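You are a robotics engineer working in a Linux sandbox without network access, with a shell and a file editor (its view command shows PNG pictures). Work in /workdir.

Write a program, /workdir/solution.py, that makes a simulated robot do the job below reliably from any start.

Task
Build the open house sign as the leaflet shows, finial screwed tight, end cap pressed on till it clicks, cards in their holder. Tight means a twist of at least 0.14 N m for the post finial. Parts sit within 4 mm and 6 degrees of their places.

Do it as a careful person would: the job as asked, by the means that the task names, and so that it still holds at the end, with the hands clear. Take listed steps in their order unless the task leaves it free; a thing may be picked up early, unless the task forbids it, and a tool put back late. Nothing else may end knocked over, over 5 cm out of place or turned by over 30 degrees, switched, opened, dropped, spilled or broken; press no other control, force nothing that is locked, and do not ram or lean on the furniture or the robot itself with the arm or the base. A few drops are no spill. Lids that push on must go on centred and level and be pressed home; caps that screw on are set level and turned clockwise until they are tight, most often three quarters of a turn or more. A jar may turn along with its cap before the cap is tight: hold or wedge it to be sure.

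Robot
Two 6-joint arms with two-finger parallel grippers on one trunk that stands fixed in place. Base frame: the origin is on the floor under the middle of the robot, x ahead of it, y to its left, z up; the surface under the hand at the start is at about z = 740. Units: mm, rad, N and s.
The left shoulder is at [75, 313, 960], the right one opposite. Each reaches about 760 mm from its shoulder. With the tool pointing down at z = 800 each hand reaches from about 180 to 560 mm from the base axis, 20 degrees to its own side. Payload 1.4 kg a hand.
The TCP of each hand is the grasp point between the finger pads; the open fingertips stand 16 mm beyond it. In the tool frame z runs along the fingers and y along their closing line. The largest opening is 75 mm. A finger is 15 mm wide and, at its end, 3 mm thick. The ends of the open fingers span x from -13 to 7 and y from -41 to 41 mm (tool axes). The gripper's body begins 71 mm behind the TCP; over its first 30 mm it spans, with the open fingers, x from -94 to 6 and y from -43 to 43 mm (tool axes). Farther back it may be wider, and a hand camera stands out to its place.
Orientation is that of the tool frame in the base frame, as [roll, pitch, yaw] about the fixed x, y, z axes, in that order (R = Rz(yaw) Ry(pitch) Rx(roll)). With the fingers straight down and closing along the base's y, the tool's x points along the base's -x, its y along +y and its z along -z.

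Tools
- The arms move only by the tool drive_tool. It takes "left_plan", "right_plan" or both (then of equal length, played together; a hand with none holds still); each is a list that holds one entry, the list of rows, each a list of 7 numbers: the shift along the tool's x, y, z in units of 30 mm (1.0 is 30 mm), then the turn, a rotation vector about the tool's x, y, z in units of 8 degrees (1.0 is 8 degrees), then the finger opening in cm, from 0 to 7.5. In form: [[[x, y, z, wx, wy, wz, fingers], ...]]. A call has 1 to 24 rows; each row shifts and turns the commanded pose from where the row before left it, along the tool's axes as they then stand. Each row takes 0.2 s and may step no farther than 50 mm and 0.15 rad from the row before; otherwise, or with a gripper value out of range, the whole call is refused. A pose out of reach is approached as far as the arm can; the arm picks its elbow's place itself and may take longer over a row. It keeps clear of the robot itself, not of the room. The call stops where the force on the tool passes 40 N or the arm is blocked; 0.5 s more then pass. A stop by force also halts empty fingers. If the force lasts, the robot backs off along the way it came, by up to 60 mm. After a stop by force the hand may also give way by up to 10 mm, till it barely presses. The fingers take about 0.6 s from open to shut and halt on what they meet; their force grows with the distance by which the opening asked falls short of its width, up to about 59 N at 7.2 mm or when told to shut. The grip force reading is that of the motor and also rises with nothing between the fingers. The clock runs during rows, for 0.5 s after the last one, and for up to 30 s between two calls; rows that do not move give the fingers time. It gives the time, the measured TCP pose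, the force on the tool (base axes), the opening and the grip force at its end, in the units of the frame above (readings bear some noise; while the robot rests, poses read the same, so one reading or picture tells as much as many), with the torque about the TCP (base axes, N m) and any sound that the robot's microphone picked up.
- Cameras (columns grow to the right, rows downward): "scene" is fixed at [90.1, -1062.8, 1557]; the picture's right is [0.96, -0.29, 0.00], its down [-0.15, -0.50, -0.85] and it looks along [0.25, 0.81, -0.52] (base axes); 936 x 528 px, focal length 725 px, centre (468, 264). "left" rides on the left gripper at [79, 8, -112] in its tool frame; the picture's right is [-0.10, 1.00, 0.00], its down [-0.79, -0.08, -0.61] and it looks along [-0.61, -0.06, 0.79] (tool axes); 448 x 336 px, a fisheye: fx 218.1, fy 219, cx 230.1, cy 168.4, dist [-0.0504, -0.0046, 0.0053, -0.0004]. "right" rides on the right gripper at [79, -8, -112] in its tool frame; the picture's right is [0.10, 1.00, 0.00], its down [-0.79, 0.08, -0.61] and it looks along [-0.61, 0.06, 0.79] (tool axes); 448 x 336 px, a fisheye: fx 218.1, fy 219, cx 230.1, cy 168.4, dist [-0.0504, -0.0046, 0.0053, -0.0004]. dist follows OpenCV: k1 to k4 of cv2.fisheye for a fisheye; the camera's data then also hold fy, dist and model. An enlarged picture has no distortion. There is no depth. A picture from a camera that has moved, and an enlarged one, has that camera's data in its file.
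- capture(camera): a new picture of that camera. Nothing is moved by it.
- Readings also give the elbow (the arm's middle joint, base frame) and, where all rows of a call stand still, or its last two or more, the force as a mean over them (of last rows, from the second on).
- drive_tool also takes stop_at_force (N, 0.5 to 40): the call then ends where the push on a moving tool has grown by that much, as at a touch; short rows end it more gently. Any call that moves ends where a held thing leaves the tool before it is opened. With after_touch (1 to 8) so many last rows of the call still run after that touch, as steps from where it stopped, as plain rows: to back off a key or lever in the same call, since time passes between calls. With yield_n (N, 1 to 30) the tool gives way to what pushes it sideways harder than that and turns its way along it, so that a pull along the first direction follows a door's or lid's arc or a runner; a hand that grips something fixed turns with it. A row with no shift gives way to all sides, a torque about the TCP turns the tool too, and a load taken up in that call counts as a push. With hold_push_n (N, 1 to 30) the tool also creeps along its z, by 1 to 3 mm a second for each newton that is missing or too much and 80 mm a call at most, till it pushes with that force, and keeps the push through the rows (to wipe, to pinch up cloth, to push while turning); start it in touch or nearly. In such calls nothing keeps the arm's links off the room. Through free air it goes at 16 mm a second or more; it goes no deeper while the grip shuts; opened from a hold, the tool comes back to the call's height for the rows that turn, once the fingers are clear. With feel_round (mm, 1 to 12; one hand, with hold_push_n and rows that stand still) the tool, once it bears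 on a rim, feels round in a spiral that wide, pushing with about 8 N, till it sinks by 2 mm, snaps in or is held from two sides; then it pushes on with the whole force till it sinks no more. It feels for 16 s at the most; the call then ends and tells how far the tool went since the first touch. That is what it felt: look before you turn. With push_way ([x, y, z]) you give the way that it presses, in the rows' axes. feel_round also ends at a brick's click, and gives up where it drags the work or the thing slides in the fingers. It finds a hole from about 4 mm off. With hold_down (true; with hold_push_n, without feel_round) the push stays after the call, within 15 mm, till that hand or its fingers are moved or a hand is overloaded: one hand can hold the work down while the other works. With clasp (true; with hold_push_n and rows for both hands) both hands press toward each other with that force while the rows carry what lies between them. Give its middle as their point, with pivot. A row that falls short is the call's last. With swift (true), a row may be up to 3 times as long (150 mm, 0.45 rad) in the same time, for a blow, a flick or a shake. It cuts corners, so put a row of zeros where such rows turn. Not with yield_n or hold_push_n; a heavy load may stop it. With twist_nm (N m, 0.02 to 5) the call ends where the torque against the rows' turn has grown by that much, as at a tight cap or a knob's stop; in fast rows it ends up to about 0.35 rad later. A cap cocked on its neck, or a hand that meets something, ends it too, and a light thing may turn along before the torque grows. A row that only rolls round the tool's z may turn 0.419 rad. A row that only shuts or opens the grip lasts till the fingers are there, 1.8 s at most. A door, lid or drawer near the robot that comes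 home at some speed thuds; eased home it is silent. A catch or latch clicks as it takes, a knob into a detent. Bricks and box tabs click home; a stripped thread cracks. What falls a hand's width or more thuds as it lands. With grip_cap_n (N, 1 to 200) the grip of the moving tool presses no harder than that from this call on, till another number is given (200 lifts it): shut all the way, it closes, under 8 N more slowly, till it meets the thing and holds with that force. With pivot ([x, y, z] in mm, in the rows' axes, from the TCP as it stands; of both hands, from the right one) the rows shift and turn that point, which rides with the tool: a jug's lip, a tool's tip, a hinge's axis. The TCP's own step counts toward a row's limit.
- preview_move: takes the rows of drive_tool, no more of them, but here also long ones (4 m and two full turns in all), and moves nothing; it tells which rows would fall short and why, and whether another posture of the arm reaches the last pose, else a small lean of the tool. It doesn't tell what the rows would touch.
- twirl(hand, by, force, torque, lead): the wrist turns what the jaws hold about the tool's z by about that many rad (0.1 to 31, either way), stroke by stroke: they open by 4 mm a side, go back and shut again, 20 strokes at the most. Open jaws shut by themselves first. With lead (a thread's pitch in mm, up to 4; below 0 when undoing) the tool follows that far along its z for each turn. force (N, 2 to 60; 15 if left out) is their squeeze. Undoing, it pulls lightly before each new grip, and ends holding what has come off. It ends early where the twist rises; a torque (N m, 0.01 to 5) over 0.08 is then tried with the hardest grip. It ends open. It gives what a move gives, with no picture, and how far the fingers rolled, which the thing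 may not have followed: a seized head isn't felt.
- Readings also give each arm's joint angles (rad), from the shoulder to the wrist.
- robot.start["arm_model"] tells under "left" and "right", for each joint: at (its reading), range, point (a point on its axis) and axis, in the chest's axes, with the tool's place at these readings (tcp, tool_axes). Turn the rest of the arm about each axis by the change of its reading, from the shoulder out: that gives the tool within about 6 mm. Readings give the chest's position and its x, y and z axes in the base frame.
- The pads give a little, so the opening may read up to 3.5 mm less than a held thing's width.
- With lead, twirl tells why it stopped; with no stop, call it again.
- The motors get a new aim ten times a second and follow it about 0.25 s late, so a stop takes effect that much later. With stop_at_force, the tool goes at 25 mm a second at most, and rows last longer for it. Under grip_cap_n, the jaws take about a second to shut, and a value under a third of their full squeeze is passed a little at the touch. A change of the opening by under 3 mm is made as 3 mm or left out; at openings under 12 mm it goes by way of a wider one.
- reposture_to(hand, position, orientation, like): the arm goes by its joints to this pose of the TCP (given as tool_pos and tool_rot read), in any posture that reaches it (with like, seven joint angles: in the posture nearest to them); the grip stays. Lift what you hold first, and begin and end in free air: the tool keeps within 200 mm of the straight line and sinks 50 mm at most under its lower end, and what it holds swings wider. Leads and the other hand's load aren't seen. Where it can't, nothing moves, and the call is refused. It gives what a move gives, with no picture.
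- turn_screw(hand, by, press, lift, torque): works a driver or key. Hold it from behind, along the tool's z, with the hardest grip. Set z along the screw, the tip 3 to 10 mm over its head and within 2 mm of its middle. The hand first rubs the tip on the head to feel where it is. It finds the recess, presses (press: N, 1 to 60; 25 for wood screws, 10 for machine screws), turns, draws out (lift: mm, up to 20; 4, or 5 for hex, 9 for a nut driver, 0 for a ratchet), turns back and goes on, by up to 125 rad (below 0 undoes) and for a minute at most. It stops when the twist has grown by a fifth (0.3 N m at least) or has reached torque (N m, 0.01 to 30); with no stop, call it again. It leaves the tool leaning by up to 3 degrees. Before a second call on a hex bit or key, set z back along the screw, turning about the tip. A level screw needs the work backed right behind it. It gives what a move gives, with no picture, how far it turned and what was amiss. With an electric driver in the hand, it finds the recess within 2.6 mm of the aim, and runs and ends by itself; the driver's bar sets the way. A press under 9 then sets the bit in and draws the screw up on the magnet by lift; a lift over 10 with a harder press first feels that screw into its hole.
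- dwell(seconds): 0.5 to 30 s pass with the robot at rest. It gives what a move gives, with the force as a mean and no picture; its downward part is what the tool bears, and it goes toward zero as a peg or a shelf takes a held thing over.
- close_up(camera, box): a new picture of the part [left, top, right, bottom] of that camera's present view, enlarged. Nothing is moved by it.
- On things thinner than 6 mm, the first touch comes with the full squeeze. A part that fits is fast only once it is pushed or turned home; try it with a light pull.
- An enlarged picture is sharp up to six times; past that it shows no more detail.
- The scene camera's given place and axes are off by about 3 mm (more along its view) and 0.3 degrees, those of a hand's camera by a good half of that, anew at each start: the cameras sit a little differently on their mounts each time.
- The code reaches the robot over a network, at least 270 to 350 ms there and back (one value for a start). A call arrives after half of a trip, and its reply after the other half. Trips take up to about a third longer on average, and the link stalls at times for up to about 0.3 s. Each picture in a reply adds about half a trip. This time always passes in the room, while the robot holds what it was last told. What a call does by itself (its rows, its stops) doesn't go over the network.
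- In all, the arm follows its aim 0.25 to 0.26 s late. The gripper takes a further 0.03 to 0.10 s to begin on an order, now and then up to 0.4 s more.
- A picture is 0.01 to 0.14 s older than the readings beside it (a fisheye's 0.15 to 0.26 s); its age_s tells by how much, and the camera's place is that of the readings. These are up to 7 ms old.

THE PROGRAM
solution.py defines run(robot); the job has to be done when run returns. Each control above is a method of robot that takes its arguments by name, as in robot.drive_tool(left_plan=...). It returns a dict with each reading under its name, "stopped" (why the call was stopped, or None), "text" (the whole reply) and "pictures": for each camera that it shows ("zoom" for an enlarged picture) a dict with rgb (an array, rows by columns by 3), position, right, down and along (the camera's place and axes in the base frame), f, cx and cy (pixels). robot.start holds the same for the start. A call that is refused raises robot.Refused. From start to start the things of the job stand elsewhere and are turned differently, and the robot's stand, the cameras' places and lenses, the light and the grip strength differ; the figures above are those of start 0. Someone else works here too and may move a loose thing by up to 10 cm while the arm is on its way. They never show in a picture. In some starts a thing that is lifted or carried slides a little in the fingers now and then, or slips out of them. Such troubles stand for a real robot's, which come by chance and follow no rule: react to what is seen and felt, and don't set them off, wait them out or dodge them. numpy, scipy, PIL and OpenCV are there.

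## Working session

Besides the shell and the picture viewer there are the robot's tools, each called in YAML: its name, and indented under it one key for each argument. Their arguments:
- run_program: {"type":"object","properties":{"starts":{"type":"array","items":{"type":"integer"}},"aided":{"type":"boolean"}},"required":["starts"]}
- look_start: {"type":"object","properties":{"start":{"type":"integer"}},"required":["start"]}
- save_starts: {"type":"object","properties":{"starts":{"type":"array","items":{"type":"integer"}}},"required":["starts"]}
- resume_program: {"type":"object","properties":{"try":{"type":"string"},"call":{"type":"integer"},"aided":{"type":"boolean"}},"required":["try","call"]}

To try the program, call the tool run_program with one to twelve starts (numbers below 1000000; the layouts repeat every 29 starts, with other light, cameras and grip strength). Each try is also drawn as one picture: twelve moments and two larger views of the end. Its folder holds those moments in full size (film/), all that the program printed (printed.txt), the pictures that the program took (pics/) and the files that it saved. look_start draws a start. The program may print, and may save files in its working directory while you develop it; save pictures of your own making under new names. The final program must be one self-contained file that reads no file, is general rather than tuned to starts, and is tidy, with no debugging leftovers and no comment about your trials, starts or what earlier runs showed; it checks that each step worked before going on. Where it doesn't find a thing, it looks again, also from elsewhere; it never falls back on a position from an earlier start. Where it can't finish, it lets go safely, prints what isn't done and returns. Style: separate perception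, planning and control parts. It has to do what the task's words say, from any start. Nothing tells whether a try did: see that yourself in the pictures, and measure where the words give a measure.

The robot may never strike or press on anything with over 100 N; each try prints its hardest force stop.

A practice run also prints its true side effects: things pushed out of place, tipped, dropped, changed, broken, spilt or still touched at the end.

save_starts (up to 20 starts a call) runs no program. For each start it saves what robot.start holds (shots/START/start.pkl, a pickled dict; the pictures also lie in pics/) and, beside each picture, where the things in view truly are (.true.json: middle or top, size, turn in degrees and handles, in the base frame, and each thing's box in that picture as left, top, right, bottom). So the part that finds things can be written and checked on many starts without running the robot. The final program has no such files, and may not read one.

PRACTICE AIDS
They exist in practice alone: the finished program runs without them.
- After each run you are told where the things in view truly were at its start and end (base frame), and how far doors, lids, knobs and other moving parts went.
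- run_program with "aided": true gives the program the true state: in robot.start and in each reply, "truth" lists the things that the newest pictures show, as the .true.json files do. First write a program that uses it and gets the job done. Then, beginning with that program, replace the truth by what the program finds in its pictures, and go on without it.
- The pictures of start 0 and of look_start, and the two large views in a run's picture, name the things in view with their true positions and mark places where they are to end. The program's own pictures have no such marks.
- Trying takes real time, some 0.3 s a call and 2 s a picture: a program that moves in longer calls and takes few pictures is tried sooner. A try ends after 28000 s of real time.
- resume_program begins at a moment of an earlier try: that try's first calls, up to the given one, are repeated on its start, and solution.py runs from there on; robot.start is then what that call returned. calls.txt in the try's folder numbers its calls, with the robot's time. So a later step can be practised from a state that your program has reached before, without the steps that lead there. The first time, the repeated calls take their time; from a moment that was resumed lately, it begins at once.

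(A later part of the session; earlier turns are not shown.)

```bash
cd /workdir && ls && wc -l src/*.py dev.py exp/r1.py && cat src/00_head.py src/10_shape.py src/15_parts.py
```

```text
__pycache__
dev.py
ed.py
exp
fs.sh
go.sh
mk.sh
old
pics
runs
sheet.py
shots
solution.py
src
start0
tr.sh
v
   126 src/00_head.py
   205 src/10_shape.py
   115 src/15_parts.py
   152 src/20_kin.py
   214 src/30_view.py
   196 src/35_belief.py
    68 src/38_eyes.py
    68 src/50_space.py
    84 src/52_path.py
   308 src/55_grasp.py
   241 src/60_hands.py
   377 src/70_job.py
    54 dev.py
    34 exp/r1.py
  2242 total
"""Builds the open house sign: post, arm, peg, panel, end cap, rider, finial, holder, cards.

The file has five parts: geometry, models, perception, planning and control, followed by the
steps of the job. Lengths are in mm, angles in rad, forces in N; poses are 4 x 4 matrices.
"""
import copy
import functools
import itertools
from dataclasses import dataclass, replace

import cv2
import numpy as np
from scipy import ndimage
from scipy.sparse.csgraph import dijkstra
from scipy.spatial import ConvexHull
from scipy.spatial.transform import Rotation

# ======================================================================================
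# Geometry
# ======================================================================================

X, Y, Z = np.eye(3)
DEG = np.pi / 180


def unit(v):
    v = np.asarray(v, float)
    return v / np.maximum(np.linalg.norm(v, axis=-1, keepdims=True), 1e-12)


def norm(v):
    return np.linalg.norm(v, axis=-1)


def dot(a, b):
    return (a * b).sum(-1)


def rot(vector):
    return Rotation.from_rotvec(np.array(vector, float)).as_matrix()


def rotvec(matrix):
    return Rotation.from_matrix(matrix).as_rotvec()


def pose(position=(0, 0, 0), axes=np.eye(3)):
    position, axes = np.asarray(position, float), np.asarray(axes, float)
    out = np.zeros(np.broadcast_shapes(position.shape[:-1], axes.shape[:-2]) + (4, 4))
    out[..., :3, :3], out[..., :3, 3], out[..., 3, 3] = axes, position, 1
    return out


def inv(frame):
    axes = np.swapaxes(frame[..., :3, :3], -1, -2)
    return pose(-(axes @ frame[..., :3, 3:])[..., 0], axes)


def apply(frame, points):
    """Points given in a frame, in the axes in which that frame is given."""
    points = np.asarray(points, float)
    if frame.ndim == 2:
        return points @ frame[:3, :3].T + frame[:3, 3]
    return points @ np.swapaxes(frame[..., :3, :3], -1, -2) + frame[..., None, :3, 3]


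def shifted(frame, step):
    return pose(step) @ frame


def turned(frame, vector, about=None):
    """The frame turned by a rotation vector about a point (its own origin by default)."""
    about = frame[:3, 3] if about is None else np.asarray(about, float)
    return pose(about, rot(vector)) @ pose(-about) @ frame


def nudged(frame, twist):
    return shifted(turned(frame, twist[3:]), twist[:3])


def difference(goal, frame):
    """The twist by which nudged() takes the frame to the goal."""
    return np.r_[goal[:3, 3] - frame[:3, 3], rotvec(goal[:3, :3] @ frame[:3, :3].T)]


def between(start, end, share):
    return nudged(start, share * difference(end, start))


def swing(a, b):
    """The shortest rotation vector that takes direction a to direction b."""
    normal = np.cross(a, b)
    return unit(normal) * np.arctan2(norm(normal), np.dot(a, b))


def wrap(angle):
    return (angle + np.pi) % (2 * np.pi) - np.pi


def screw(twist):
    """The small motion of a frame for a twist given in its own axes."""
    twist = np.asarray(twist, float)
    return pose(twist[..., :3], rot(twist[..., 3:]))


def unscrew(frame):
    return np.r_[frame[:3, 3], rotvec(frame[:3, :3])]


def adjoint(frame):
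    """Takes a twist in a frame's own axes to the axes in which that frame is given."""
    out = np.kron(np.eye(2), frame[:3, :3])
    out[:3, 3:] = np.cross(frame[:3, 3], frame[:3, :3].T).T
    return out


def spread(mm, degrees):
    """A covariance of twists from standard deviations (one for all axes, or one for each)."""
    return np.diag(np.r_[np.ones(3) * mm, np.ones(3) * degrees * DEG] ** 2)


def in_own_axes(frame, covariance):
    back = np.kron(np.eye(2), frame[:3, :3].T)
    return back @ covariance @ back.T


# ======================================================================================
# Models: shapes
# ======================================================================================

GREEN, WHITE, BROWN, TAN, BRASS, TEAL, RED, BLACK, LABEL, ANY = range(10)


def corners(low, high):
    return np.array(list(itertools.product(*zip(low, high))), float)


def circle(count):
    angles = (np.arange(count) + 0.5) * 2 * np.pi / count
    return np.stack([np.cos(angles), np.sin(angles), 0 * angles], 1)


def carve(low, high, cut_low, cut_high):
    """The boxes that remain of a box when another is cut out of it."""
    if (cut_low >= high).any() or (cut_high <= low).any():
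        return [(low, high)]
    low, high, rest = low.copy(), high.copy(), []
    for k in (2, 0, 1):
        if cut_low[k] > low[k]:
            rest.append((low.copy(), np.where(np.arange(3) == k, cut_low, high)))
            low[k] = cut_low[k]
        if cut_high[k] < high[k]:
            rest.append((np.where(np.arange(3) == k, cut_high, low), high.copy()))
            high[k] = cut_high[k]
    return rest


class Shape:
    """A rigid thing: convex solids, which hide and touch, and points on its edges, which are seen.

    An edge point is a row of: place, tangent, the normals of both faces, fillet radius, edge number.
    """

    STEP = 0.8

    def __init__(self):
        self.planes, self.first, self.paints = np.zeros((0, 4)), [], []
        self.vertices, self.edges = np.zeros((0, 3)), np.zeros((0, 14))
        self.hulls, self.rods, self.domes, self.count = [], [], [], 0

    def solid(self, points, paint):
        planes = np.unique(ConvexHull(points).equations.round(5), axis=0)
        self.first.append(len(self.planes))
        self.planes = np.vstack([self.planes, planes])
        self.paints.append(paint)
        self.hulls.append(np.array(points, float))
        self.vertices = np.vstack([self.vertices, points])
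        self.low, self.high = self.vertices.min(0), self.vertices.max(0)
        self.middle = (self.low + self.high) / 2
        self.radius = norm(self.vertices - self.middle).max()
        return self

    @staticmethod
    def rows(points, tangents, normal_a, normal_b, fillet, number):
        columns = np.broadcast_arrays(points, tangents, normal_a, normal_b)
        return np.hstack([*columns, np.tile([fillet, number], (len(points), 1))])

    def edge(self, points, tangents, normal_a, normal_b, fillet=0.0):
        self.count += 1
        self.edges = np.vstack([self.edges, self.rows(points, tangents, normal_a, normal_b, fillet, self.count)])

    def line(self, start, end, normal_a, normal_b, fillet=0.0):
        way, length = unit(end - start), norm(end - start)
        along = np.arange(fillet + 0.7, length - fillet - 0.5, self.STEP)
        self.edge(start + along[:, None] * way, way, normal_a, normal_b, fillet)

    def block(self, low, high, paint, fillet=0.0, pockets=()):
        """A box; a pocket is a box cut out of it, open where it reaches a face."""
        low, high = np.array(low, float), np.array(high, float)
        boxes, eye = [(low, high)], np.eye(3)
        for cut in [None, *pockets]:
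            ends = np.array([low, high] if cut is None else cut, float)
            for k, a, b in itertools.product(range(3), (0, 1), (0, 1)):
                i, j = (k + 1) % 3, (k + 2) % 3
                open_i, open_j = ends[a, i] == (low, high)[a][i], ends[b, j] == (low, high)[b][j]
                if cut is None or not (open_i and open_j):
                    at = ends[a, i] * eye[i] + ends[b, j] * eye[j]
                    self.line(at + ends[0, k] * eye[k], at + ends[1, k] * eye[k],
                              eye[i] * (1 if open_i == a else -1), eye[j] * (1 if open_j == b else -1),
                              fillet if cut is None else 0.0)
            if cut is not None:
                boxes = [piece for box in boxes for piece in carve(*box, *ends)]
        for box in boxes:
            self.solid(corners(*box), paint)
        return self

    def sticker(self, low, high, paint, normal):
        """A printed rectangle on a face."""
        points = np.unique(corners(low, high), axis=0)
        for a, b in ((0, 1), (1, 3), (3, 2), (2, 0)):
            self.line(points[a], points[b], normal, normal)
        return self.solid(np.vstack([points - 0.2 * normal, points + 0.02 * normal]), paint)

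    def ring(self, frame, radius, normal_a, normal_b, fillet=0.0):
        """A circle round a frame's z; the faces' normals are given as (outward, along z)."""
        out = circle(int(2 * np.pi * radius / self.STEP)) @ frame[:3, :3].T
        axis = frame[:3, 2]
        for arc in np.array_split(out, 4):
            self.edge(frame[:3, 3] + radius * arc, np.cross(axis, arc), normal_a[0] * arc + normal_a[1] * axis,
                      normal_b[0] * arc + normal_b[1] * axis, fillet)
        return self

    def hole(self, at, normal, radius):
        return self.ring(pose(at, rot(swing(Z, normal))), radius, (0, np.sign(normal.sum())), (-1, 0))

    def rod(self, frame, profile, paint, fillet=0.0):
        """A convex turned piece round a frame's z; the profile lists (radius, height) upward."""
        profile = np.array(profile, float)
        steps = unit(np.diff(profile, axis=0))
        normals = [(0, -1), *zip(steps[:, 1], -steps[:, 0]), (0, 1)]
        for k, (radius, height) in enumerate(profile):
            self.ring(frame @ pose(height * Z), radius, normals[k], normals[k + 1], fillet)
            if k and radius == profile[k - 1, 0]:
                self.rods.append((frame, radius, np.arange(profile[k - 1, 1] + 0.7, height - 0.5, self.STEP)))
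        return self.solid(apply(frame, np.vstack([r * circle(14) + h * Z for r, h in profile])), paint)

    def dome(self, centre, radii, paint):
        """An ellipsoid."""
        self.domes.append((np.array(centre, float), np.array(radii, float)))
        globe = [np.cos(a) * circle(12) + np.sin(a) * Z for a in np.linspace(-1.35, 1.35, 7)]
        return self.solid(centre + np.vstack(globe) * radii, paint)

    def wedge(self, points, paint):
        """The convex hull of points, with its sharp edges."""
        hull = ConvexHull(points)
        for a, neighbours in enumerate(hull.neighbors):
            for b in neighbours[neighbours > a]:
                if hull.equations[a, :3] @ hull.equations[b, :3] < 0.9:
                    ends = hull.points[np.intersect1d(hull.simplices[a], hull.simplices[b])]
                    self.line(*ends, hull.equations[a, :3], hull.equations[b, :3])
        return self.solid(hull.points, paint)

    def rims(self, eye):
        """Edge points where the round faces turn away from an eye."""
        rows = []
        for frame, radius, heights in self.rods:
            seen = apply(inv(frame), eye)
            for side in (-1, 1) if norm(seen[:2]) > radius else ():
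                angle = np.arctan2(seen[1], seen[0]) + side * np.arccos(radius / norm(seen[:2]))
                out = frame[:3, :2] @ (np.cos(angle), np.sin(angle))
                points = frame[:3, 3] + radius * out + heights[:, None] * frame[:3, 2]
                sight = unit(eye - points)
                rows.append(self.rows(points, frame[:3, 2], out + sight, out - sight, 0, -1 - len(rows)))
        for centre, radii in self.domes:
            seen = (eye - centre) / radii
            near = min(1 / norm(seen), 1.0)
            around = circle(int(2 * np.pi * radii.max() / self.STEP)) @ rot(swing(Z, unit(seen))).T
            for arc in np.array_split(around, 6):
                out = near * unit(seen) + np.sqrt(1 - near ** 2) * arc
                points, normals = centre + out * radii, unit(out / radii)
                sight = unit(eye - points)
                rows.append(self.rows(points, np.cross(normals, sight), normals + sight, normals - sight, 0,
                                      -1 - len(rows)))
        return rows

    def outline(self, eye):
        """Edge points that face an eye: places as if sharp, true places, tangents, blur and edge numbers."""
        rows = np.vstack([self.edges, *self.rims(eye)])
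        sight = unit(eye - rows[:, :3])
        facing = np.stack([dot(rows[:, 6:9], sight), dot(rows[:, 9:12], sight)])
        keep = facing.max(0) > 0.02
        rows, sight, crease = rows[keep], sight[keep], facing.min(0)[keep] > 0.02
        sharp, tangents, both, fillet = rows[:, :3], rows[:, 3:6], rows[:, 6:9] + rows[:, 9:12], rows[:, 12:13]
        out = unit(np.cross(tangents, sight))
        out = np.where(crease[:, None], unit(both), out * np.sign(dot(out, both))[:, None])
        return sharp, sharp + fillet * (out - both), tangents, fillet[:, 0] * np.where(crease, 0.4, 0.06), rows[:, 13]

    def cast(self, eye, rays):
        """How far unit rays from an eye go till they hit the shape, and the paint there."""
        far, paint = np.full(len(rays), np.inf), np.full(len(rays), ANY)
        with np.errstate(divide="ignore", invalid="ignore"):
            a, b = (self.low - eye) / rays, (self.high - eye) / rays
            near = np.flatnonzero(np.maximum(np.minimum(a, b).max(1), 0) < np.maximum(a, b).min(1))
            if len(near):
                slope = self.planes[:, :3] @ rays[near].T
                cross = -(self.planes[:, :3] @ eye + self.planes[:, 3] + 0.04)[:, None] / slope
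                enter = np.maximum.reduceat(np.where(slope < 0, cross, -np.inf), self.first)
                leave = np.minimum.reduceat(np.where(slope >= 0, cross, np.inf), self.first)
                enter[~((enter < leave) & (enter > 0))] = np.inf
                far[near], paint[near] = enter.min(0), np.array(self.paints)[enter.argmin(0)]
        return far, paint

    def distance(self, points):
        """A lower bound of the distance from points to the shape; below 0 inside it."""
        heights = self.planes[:, :3] @ points.T + self.planes[:, 3:]
        return np.maximum.reduceat(heights, self.first).min(0)

    def skin(self, spacing):
        """Points spread over the shape, corners first; spacing gives their distance at given points."""
        points = [self.vertices]
        for hull in self.hulls:
            for a, b, c in hull[ConvexHull(hull).simplices]:
                for start, end in ((a, b), (b, c), (c, a), (a, (b + c) / 2), (b, (c + a) / 2), (c, (a + b) / 2)):
                    points.append(np.linspace(start, end, int(norm(end - start) / 2) + 2))
        points, kept = np.vstack(points), []
        while len(points):
            kept.append(points[0])
            points = points[norm(points - points[0]) > spacing(points[0])]
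        return np.array(kept)


# ======================================================================================
# Models: the parts of the sign
# ======================================================================================
# A part's frame is as in the finished sign: x along the sign's arm, z up.

TABLE_TOP = 740.0
UPRIGHT, ON_SIDE, ON_END, INVERTED = np.eye(3), rot(X * np.pi / 2), rot(-Y * np.pi / 2), rot(X * np.pi)


@dataclass
class Part:
    """A part's looks, where it may be pinched, and how it joins its host."""

    shape: Shape
    paint: int                 # the colour by which it is found
    symmetry: int              # turns about z that leave it the same
    rests: tuple = (UPRIGHT,)  # ways to stand or lie, the usual one first
    pinches: tuple = ()        # (middle, closing line, width, cost)
    host: str = None
    seat: np.ndarray = None    # its pose in the host's frame
    way: np.ndarray = None     # the way in, in the host's frame
    travel: float = 0.0        # from the first touch to the seat
    noses: tuple = ((0, 0, 0),)  # the points of the part that enter, one after the other
    corner: tuple = None       # from the nose to a corner, if it is to enter corner first
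    steady: tuple = (0,)       # the costs of setting it down in the first of these ways
    bite: float = 4.0          # this deep in a mouth, it is surely in
    spare: float = 0.0         # it may be let go this far short of the seat
    lift: float = 0.0          # on its way in it rides this far above the seat

    @property
    def round(self):
        return self.symmetry > 2

    @property
    def turns(self):
        return pose(axes=rot(np.arange(self.symmetry)[:, None] * Z * 2 * np.pi / self.symmetry))


def make_parts():
    base = Shape().block((-130, -65, 0), (130, 65, 22), BROWN, 3, [((-109.7, -52.7, 17), (-10.3, -25.3, 22))])
    base.block((-108, 2, 18), (-62, 48, 56), WHITE, 3, [((-99.3, 10.7, 18), (-70.7, 39.3, 56))])
    base.sticker((5, -49, 22.5), (115, -31, 22.5), LABEL, Z)
    rack = Shape().block((-80, -65, 0), (80, 65, 18), TAN, 1, [((-70.4, -53.2, 4), (21.3, -38.3, 18))])
    rack.hole((57.5, -30, 18), Z, 4.5)
    leaflet = Shape().wedge([(x, y, z) for x in (-210, 210) for y, z in ((-97, 1), (-95, 0), (50, 265), (52, 264))], WHITE)
    leaflet.solid(np.array([(x, y, z) for x in (-190, 190) for y, z in ((-90, 0), (45, 240), (96, 0))], float), ANY)
    post = Shape().block((-14, -14, 0), (14, 14, 200), WHITE, 1.5, [((-14, -8.25, 150.2), (14, 8.25, 172.5))])
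    post.rod(pose(), [(2.9, 200), (2.9, 210), (2, 211)], BRASS)
    arm = Shape().block((-56, -8, -28), (186, 8, 0), WHITE, 1, [((43, -2.85, -8), (130, 2.85, 0)),
                                                               ((-56, -8, -28), (0, 8, -22))])
    arm.hole((-39.8, 0, 0), Z, 4.1).rod(pose((186, 0, -14), ON_END.T), [(5, 0), (5, 8.6), (3.6, 10)], BRASS)
    arm.line(np.array([-56.0, -8, -22]), np.array([-56.0, 8, -22]), -X, -Z, 1)
    for side in (-Y, Y):
        arm.line(8 * side + (-56, 0, -22), 8 * side + (0, 0, -22), side, -Z, 1)
    arm.edges = arm.edges[arm.distance(arm.edges[:, :3]) < 0.5]
    peg = Shape().rod(pose(), [(2.7, 0), (3.85, 1.3), (3.85, 26)], BRASS).rod(pose(), [(8, 26), (8, 38), (6, 40)], BRASS)
    panel = Shape().block((-65, -2.5, 0), (65, 2.5, 79), TEAL, 0.5)
    for x in (-52, 52):
        panel.block((x - 5, -12.3, 85.7), (x + 5, 12.3, 122.7), BRASS, 1, [((x - 5, -9.15, 88.8), (x + 5, 9.15, 119.7))])
        panel.solid(corners((x - 4, -2.5, 79), (x + 4, 2.5, 85.7)), BRASS)
    cap = Shape().rod(pose(), [(15, 0), (15, 14)], BLACK).dome((0, 0, 14), (15, 15, 4.5), BLACK)
    rider = Shape().block((-42, -2.5, 0), (42, 2.5, 32), RED, 1)
    finial = Shape().rod(pose(), [(16, 0), (16, 11)], WHITE, 0.3).dome((0, 0, 27), (15, 15, 15), WHITE)
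    finial.hole((0, 0, 0), -Z, 3.3)
    holder = Shape().block((-49, -13, 0), (49, 13, 28), TAN, 1, [((-45.5, -7.5, 4), (45.5, 7.5, 28))])
    cards = Shape().block((-44.5, -6.5, 0), (44.5, 6.5, 51), WHITE, 1)
    return {
        "base": Part(base, BROWN, 1),
        "rack": Part(rack, TAN, 1),
        "leaflet": Part(leaflet, WHITE, 1),
        "post": Part(post, WHITE, 2, (ON_END, ON_SIDE),
                     [((0, 0, z), line, 28, abs(z - 90) / 20) for z in (25, 80, 100, 120, 140, 185) for line in (X, Y)]
                     + [((0, 0, 160), Y, 28, 3.5)],
                     "base", pose((-85, 25, 12)), -Z, 44, corner=(14, 14, 0)),
        "arm": Part(arm, WHITE, 1, (UPRIGHT, ON_SIDE, ON_SIDE.T, INVERTED),
                    [((x, 0, -14), line, width, abs(x - 55) / 30) for x in (20, 45, 70, 95, 120, 145, 170)
                     for line, width in ((Y, 16), (Z, 28))],
                    "post", pose((14, 0, 172.3)), -X, 56, [(-56, 0, -11)], (0, 8, 11)),
        "peg": Part(peg, BRASS, 24, (UPRIGHT, rot(X * 81 * DEG), INVERTED),
                    [((0, 0, 33), Y, 16, 0), ((0, 0, 8), Y, 7.7, 1)],
                    "arm", pose((-39.8, 0, -26)), -Z, 26, steady=(5, 0), spare=10),
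        "panel": Part(panel, TEAL, 1, (UPRIGHT, rot(X * 83.5 * DEG), rot(-X * 83.5 * DEG)),
                      [((x, 0, z), Y, width, cost) for x in (-52, 52)
                       for z, width, cost in ((106, 24.6, 0), (65, 5, 0.2), (40, 5, 0.2), (15, 5, 0.4))]
                      + [((x, y, 104.2), Z, 37, 3) for x in (-52, 52) for y in (-11.5, 11.5)]
                      + [((x, 0, 106), X, 10, 0.5) for x in (-52, 52)] + [((0, 0, 67), Y, 5, 0)],
                      "arm", pose((86.5, 0, -119.7)), -X, 156.5, [(-57, 0, 104.2), (47, 0, 104.2)], steady=(), lift=1.4),
        "cap": Part(cap, BLACK, 24, (UPRIGHT, ON_SIDE, INVERTED), [((0, 0, 8), Y, 30, 0), ((0, 0, 10), Y, 30, 0.2)],
                    "arm", pose((186, 0, -14), ON_END.T), -X, 10, bite=-1),
        "rider": Part(rider, RED, 1, (UPRIGHT, ON_SIDE, ON_SIDE.T),
                      [((x, 0, 22), Y, 5, abs(x) / 60) for x in (-32, -16, 0, 16, 32)]
                      + [((x, y, 16), Z, 32, 2) for x in (-25, 25) for y in (-4, 4)],
                      "arm", pose((86.5, 0, -8)), -Z, 8, corner=(42, 2.5, 0), steady=()),
        "finial": Part(finial, WHITE, 24, (rot(X * 93 * DEG), UPRIGHT), [((0, 0, 9), Y, 32, 0), ((0, 0, 28), Y, 30, 2)],
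                       "post", pose((0, 0, 200)), -Z, 11, steady=(1, 0), bite=-1),
        "holder": Part(holder, TAN, 2, (UPRIGHT, ON_SIDE, INVERTED),
                       [((x, 0, 16), Y, 26, abs(x) / 60) for x in (-36, -18, 0, 18, 36)]
                       + [((x, 0, 14), Z, 28, 1) for x in (-36, 0, 36)],
                       "base", pose((-60, -39, 17)), -Z, 5, corner=(49, 13, 0), bite=2.5),
        "cards": Part(cards, WHITE, 2, (UPRIGHT, ON_SIDE),
                      [((x, 0, 38), Y, 13, abs(x) / 60) for x in (-32, -16, 0, 16, 32)],
                      "holder", pose((0, 0, 4)), -Z, 24, corner=(44.5, 6.5, 0)),
    }


PARTS = make_parts()
TABLE = (Shape().solid(corners((-400, -1500, 0), (1500, 1500, TABLE_TOP)), GREEN), pose())


def resting(name, rest):
    """The pose of a part that rests on the table with its middle over the origin."""
    shape = PARTS[name].shape
    return pose((TABLE_TOP - ((shape.vertices - shape.middle) @ rest[2]).min()) * Z, rest) @ pose(-shape.middle)
```

```bash
cd /workdir && cat src/60_hands.py
```

```text
# ======================================================================================
# Control: moving the arms
# ======================================================================================

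class Trouble(Exception):
    """A step did not go as it should; the text says how."""


class Hands:
    """Drives the soft arms by joint angles, making up for their friction and droop from the readings."""

    FRICTION = np.array([0.8, 3.2, 1.5, 6.5, 6.5, 7.5]) / 1000  # how far each joint trails its aim
    STIFFNESS = np.array([400, 400, 400, 17, 17, 17])           # N m for each rad

    def __init__(self, robot, belief):
        self.robot, self.belief, self.reply = robot, belief, robot.start
        self.drawn = {side: Kinematics(side, robot.start) for side in SIDES}
        self.aim, self.opening = dict(belief.q), dict.fromkeys(SIDES, WIDEST)
        self.droop = {side: np.zeros(6) for side in SIDES}
        self.heard = ""

    def call(self, control, **arguments):
        self.reply = control(**arguments)
        self.heard += self.reply["text"].split("chest axes")[-1]
        self.belief.read(self.reply)

    def renew_aim(self, side):
        """Commands the present pose outright, so that the aim from which rows count is known."""
        self.aim[side] = self.within_limits(side, self.belief.q[side] + self.droop[side])
        tool = self.drawn[side].tool(self.aim[side])
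        self.call(self.robot.reposture_to, hand=side, position=tool[:3, 3].tolist(),
                  orientation=Rotation.from_matrix(tool[:3, :3]).as_euler("xyz").tolist(),
                  like=list(map(float, self.reply[f"{side}_joint angles"])))

    def within_limits(self, side, q):
        return np.clip(q, self.drawn[side].low + (0.01, 0.01, -0.05, 0.01, 0.01, 0.01), self.drawn[side].high - 0.01)

    def drive(self, aims, pace=1.0, **options):
        """Leads each named hand through its joint aims, in rows of at most pace times the longest allowed.

        False if the twist stop that was asked for ended the move.
        """
        tracks = {side: np.vstack([self.aim[side], self.within_limits(side, np.array(q))]) for side, q in aims.items()}
        knots = np.arange(len(next(iter(tracks.values()))), dtype=float)

        def rows_at(side, times):
            tools = self.drawn[side].tool(np.stack([np.interp(times, knots, q) for q in tracks[side].T], 1))
            steps = inv(tools[:-1]) @ tools[1:]
            return np.c_[steps[:, :3, 3] / 30, rotvec(steps[:, :3, :3]) / (8 * DEG),
                         np.full(len(steps), self.opening[side] / 10)]

        fine = np.linspace(0, knots[-1], 8 * len(knots) - 7)
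        sizes = np.max([np.maximum(norm(rows[:, :3]) / 1.45, norm(rows[:, 3:6]) / 0.95)
                        for rows in (rows_at(side, fine) for side in tracks)], 0)
        counts = np.maximum(np.ceil(8 * sizes.reshape(-1, 8).max(1) / pace), 1)
        times = np.concatenate([[0], *(k + np.arange(1, count + 1) / count for k, count in enumerate(counts))])
        for first in range(0, len(times) - 1, 24):
            plans = {f"{side}_plan": [rows_at(side, times[first:first + 25]).tolist()] for side in tracks}
            self.call(self.robot.drive_tool, **plans, **options)
            if why := self.reply["stopped"]:
                for side in tracks:
                    self.renew_aim(side)
                if "twist_nm" in options and "passed its limit" not in why:
                    return False
                raise Trouble(f"a move was stopped: {why}")
        self.aim.update({side: track[-1] for side, track in tracks.items()})
        return True

    def joints_for(self, side, tools):
        q, room = self.belief.arms[side].solve(tools @ inv(self.belief.local[side]))
        if np.min(room) < -0.12:
            raise Trouble(f"the {side} hand can't reach that far")
        return q

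    def lead(self, side, step):
        """How far the aim must lie beyond the joints while they make a step."""
        return self.droop[side] + np.clip(step, -self.FRICTION, self.FRICTION)

    def go(self, side, waypoints, pace=1.0, learning=0.4):
        """Goes through joint waypoints in free air, and learns the droop from where it arrives."""
        aims = waypoints + self.lead(side, np.diff([self.belief.q[side], *waypoints], axis=0))
        self.drive({side: [*aims, aims[-1]]}, pace)
        self.check_free(side)
        self.droop[side] = np.clip(self.droop[side] + learning * (waypoints[-1] - self.belief.q[side]), -0.05, 0.05)

    def check_free(self, side):
        """Gives way at once if something has held the hand back."""
        lag = self.aim[side] - self.droop[side] - self.belief.q[side]
        if (np.abs(lag) > 0.025 + 3 * self.FRICTION).any():
            self.relax(side)
            raise Trouble(f"the {side} hand met something")

    def relax(self, *sides):
        self.drive({side: np.linspace(self.aim[side], self.belief.q[side] + self.droop[side], 4)[1:] for side in sides})

    def reach(self, side, tool, step=12.0):
        """Goes straight to a true tool pose."""
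        start = self.belief[side]
        count = int(norm(difference(tool, start) * (1, 1, 1, 150, 150, 150)) / step) + 1
        self.go(side, self.joints_for(side, np.array([between(start, tool, k / count) for k in range(1, count + 1)])))

    def bends(self, side, point):
        """How far the aims must lie beyond the joints for each newton (along x, y and z) pressed with at a point."""
        return (self.belief.arms[side].jacobian(self.belief.q[side], point)[:3] / self.STIFFNESS).T / 1000

    def grip(self, side, opening, force=200):
        self.opening[side] = float(np.clip(opening, 0, WIDEST))
        self.drive({side: [self.aim[side]] * 3}, grip_cap_n=force)
        return self.belief.gap[side]


class Glide:
    """Leads a hand, or the part in it, along a straight way, on which pose_at gives its pose for each depth.

    While the joints keep turning the same way their lag stays the same, so that one of its points,
    the nose, can be steered finely by small shifts of the aim.
    """

    INSET = 3.5  # a leading corner is set up to this far inside the mouth
    CATCH = 2.0  # and about this deep

    def __init__(self, hands, side, name, pose_at):
        self.hands, self.belief, self.side, self.name, self.pose_at = hands, hands.belief, side, name, pose_at
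        self.nose, self.askew, self.bias, self.steps = np.zeros(3), pose(), np.zeros(6), 0
        self.asked = self.depth

    @property
    def way(self):
        return (self.pose_at(1) - self.pose_at(0))[:3, 3]

    @property
    def point(self):
        return apply(self.belief[self.name], self.nose)

    def miss(self, depth):
        return self.point - apply(self.pose_at(depth) @ self.askew, self.nose)

    @property
    def depth(self):
        return self.miss(0) @ self.way

    @property
    def aside(self):
        return norm(self.miss(self.depth))

    def joints(self, depth, askew):
        wanted = self.pose_at(depth) @ askew
        wanted = shifted(turned(wanted, self.bias[3:], apply(wanted, self.nose)), self.bias[:3])
        return self.hands.joints_for(self.side, wanted @ self.belief.relative(self.side, self.name)[0])

    def aims(self, depths):
        ahead = np.where(np.diff([self.asked, *depths]) < 0, -10, 10)
        here, there = (np.array([self.joints(depth, self.askew) for depth in each]) for each in (depths, depths + ahead))
        self.asked = depths[-1]
        return here + self.hands.lead(self.side, there - here)

    def stations(self, depth, step):
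        return np.linspace(self.asked, depth, int(abs(depth - self.asked) / step) + 3)[1:]

    def steer_to(self, depth):
        """Goes on through free air, and learns from where the nose arrives."""
        self.hands.drive({self.side: self.aims(self.stations(depth, 8))})
        self.hands.check_free(self.side)
        turn = difference(self.belief[self.name], self.pose_at(depth) @ self.askew)[3:]
        trace("steer", depth, self.miss(depth), turn / DEG)
        self.steps += 1
        self.bias -= max(0.7 - 0.1 * self.steps, 0.4) * np.r_[self.miss(depth), turn * (norm(turn) > 0.8 * DEG)]

    def home_in(self, depth, within, tries=4):
        for _ in range(tries):
            self.steer_to(depth)
            if self.aside < within:
                break

    def sideways(self, out, mm, newtons):
        """A change of the aims that makes a nose slide over a face, by a distance and against a drag."""
        jacobian = self.belief.arms[self.side].jacobian(self.belief.q[self.side], self.point)
        give, sink = self.compliance @ out, self.compliance @ self.way
        return np.linalg.solve(jacobian, np.r_[mm * out + newtons * (give - sink * (give @ self.way) / (sink @ self.way)), 0, 0, 0])

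    def push(self, newtons):
        return self.hands.bends(self.side, self.point) @ self.way * newtons

    @property
    def compliance(self):
        jacobian = self.belief.arms[self.side].jacobian(self.belief.q[self.side], self.point)
        return jacobian[:3] @ self.hands.bends(self.side, self.point)

    def press_to(self, depth, force=0.0, wiggle=0.0):
        """Goes on in touch and ends pushing with a force; a wiggle circles about the way meanwhile."""
        aims = self.aims(np.r_[self.stations(depth, 3), [depth] * (12 if wiggle else 1)])
        count, out = len(aims), unit(np.cross(self.way, (1, 2, 3)))
        aims += np.minimum(np.arange(1, count + 1) / 3, 1)[:, None] * self.push(force)
        for k in range(1, count - 1) if wiggle else ():
            aims[k] += wiggle * min(k / (count - 6), 1) * self.sideways(rot(self.way * k * 1.2) @ out, 1, 0.3)
        self.hands.drive({self.side: aims})
        trace("press", depth, force, wiggle, "->", self.depth, self.miss(self.depth), difference(self.belief[self.name], self.pose_at(depth))[3:] / DEG, self.hands.reply[f"{self.side}_contact_force"])
        return self.depth

    def corners(self, reach):
        """The corners of a nose, first those in which a shove also bears it down."""
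        bearing = np.linalg.solve(self.compliance, self.way) @ self.pose_at(0)[:3, :3]
        return sorted(np.unique(corners(np.negative(reach), reach), axis=0), key=lambda corner: -np.sign(corner) @ bearing)

    def inset(self, corner):
        return np.clip(corner, -self.INSET, self.INSET)

    def leaning(self, corner):
        """The part's own motion by which a corner of its nose leads and points into the mouth."""
        slopes = np.clip(self.CATCH / np.maximum(np.abs(2 * corner - self.inset(corner)), 1), 2 * DEG, 14 * DEG)
        tilt = np.cross(np.sign(corner) * slopes, self.way @ self.pose_at(0)[:3, :3])
        return shifted(turned(pose(), tilt, self.nose + corner), -self.inset(corner))

    def line_up(self, depth, askew):
        self.asked, self.askew = depth, askew
        self.hands.go(self.side, [self.joints(depth, askew)], pace=0.3, learning=0)

    def edge_in(self, corner, depth):
        """Sets the leading corner in, slides it into the mouth's corner, rights the part there and goes on to a depth."""
        home, push = shifted(self.askew, self.inset(corner)), self.push(1)
        half = turned(pose(), rotvec(home[:3, :3]) / 2, self.nose + corner)
        shove = self.sideways(self.pose_at(0)[:3, :3] @ np.sign(corner), 2.3, 0.6)
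        stages = ((1.5, self.askew, 0, 0, 3), (2.5, self.askew, 0, 0.7, 2), (2.5, home, 1, 0.9, 7), (5, half, 1, 1.5, 4),
                  (6, pose(), 0.5, 1.5, 4), (depth, pose(), 0, 2, 3))
        aims, last = [self.hands.aim[self.side]], self.joints(self.asked, self.askew)
        for self.asked, self.askew, aside, ahead, rows in stages:
            q = self.joints(self.asked, self.askew) + aside * shove
            aims += list(np.linspace(aims[-1], q + self.hands.lead(self.side, 3 * (q - last)) + ahead * push, rows + 1)[1:])
            last = q
        self.hands.drive({self.side: aims[1:]})
        trace("edge", corner, "->", self.depth, self.miss(self.depth))

    def back_to(self, depth):
        self.relax()
        self.hands.drive({self.side: self.aims(self.stations(depth, 4))})

    def relax(self):
        self.asked = self.depth
        self.hands.relax(self.side)
```

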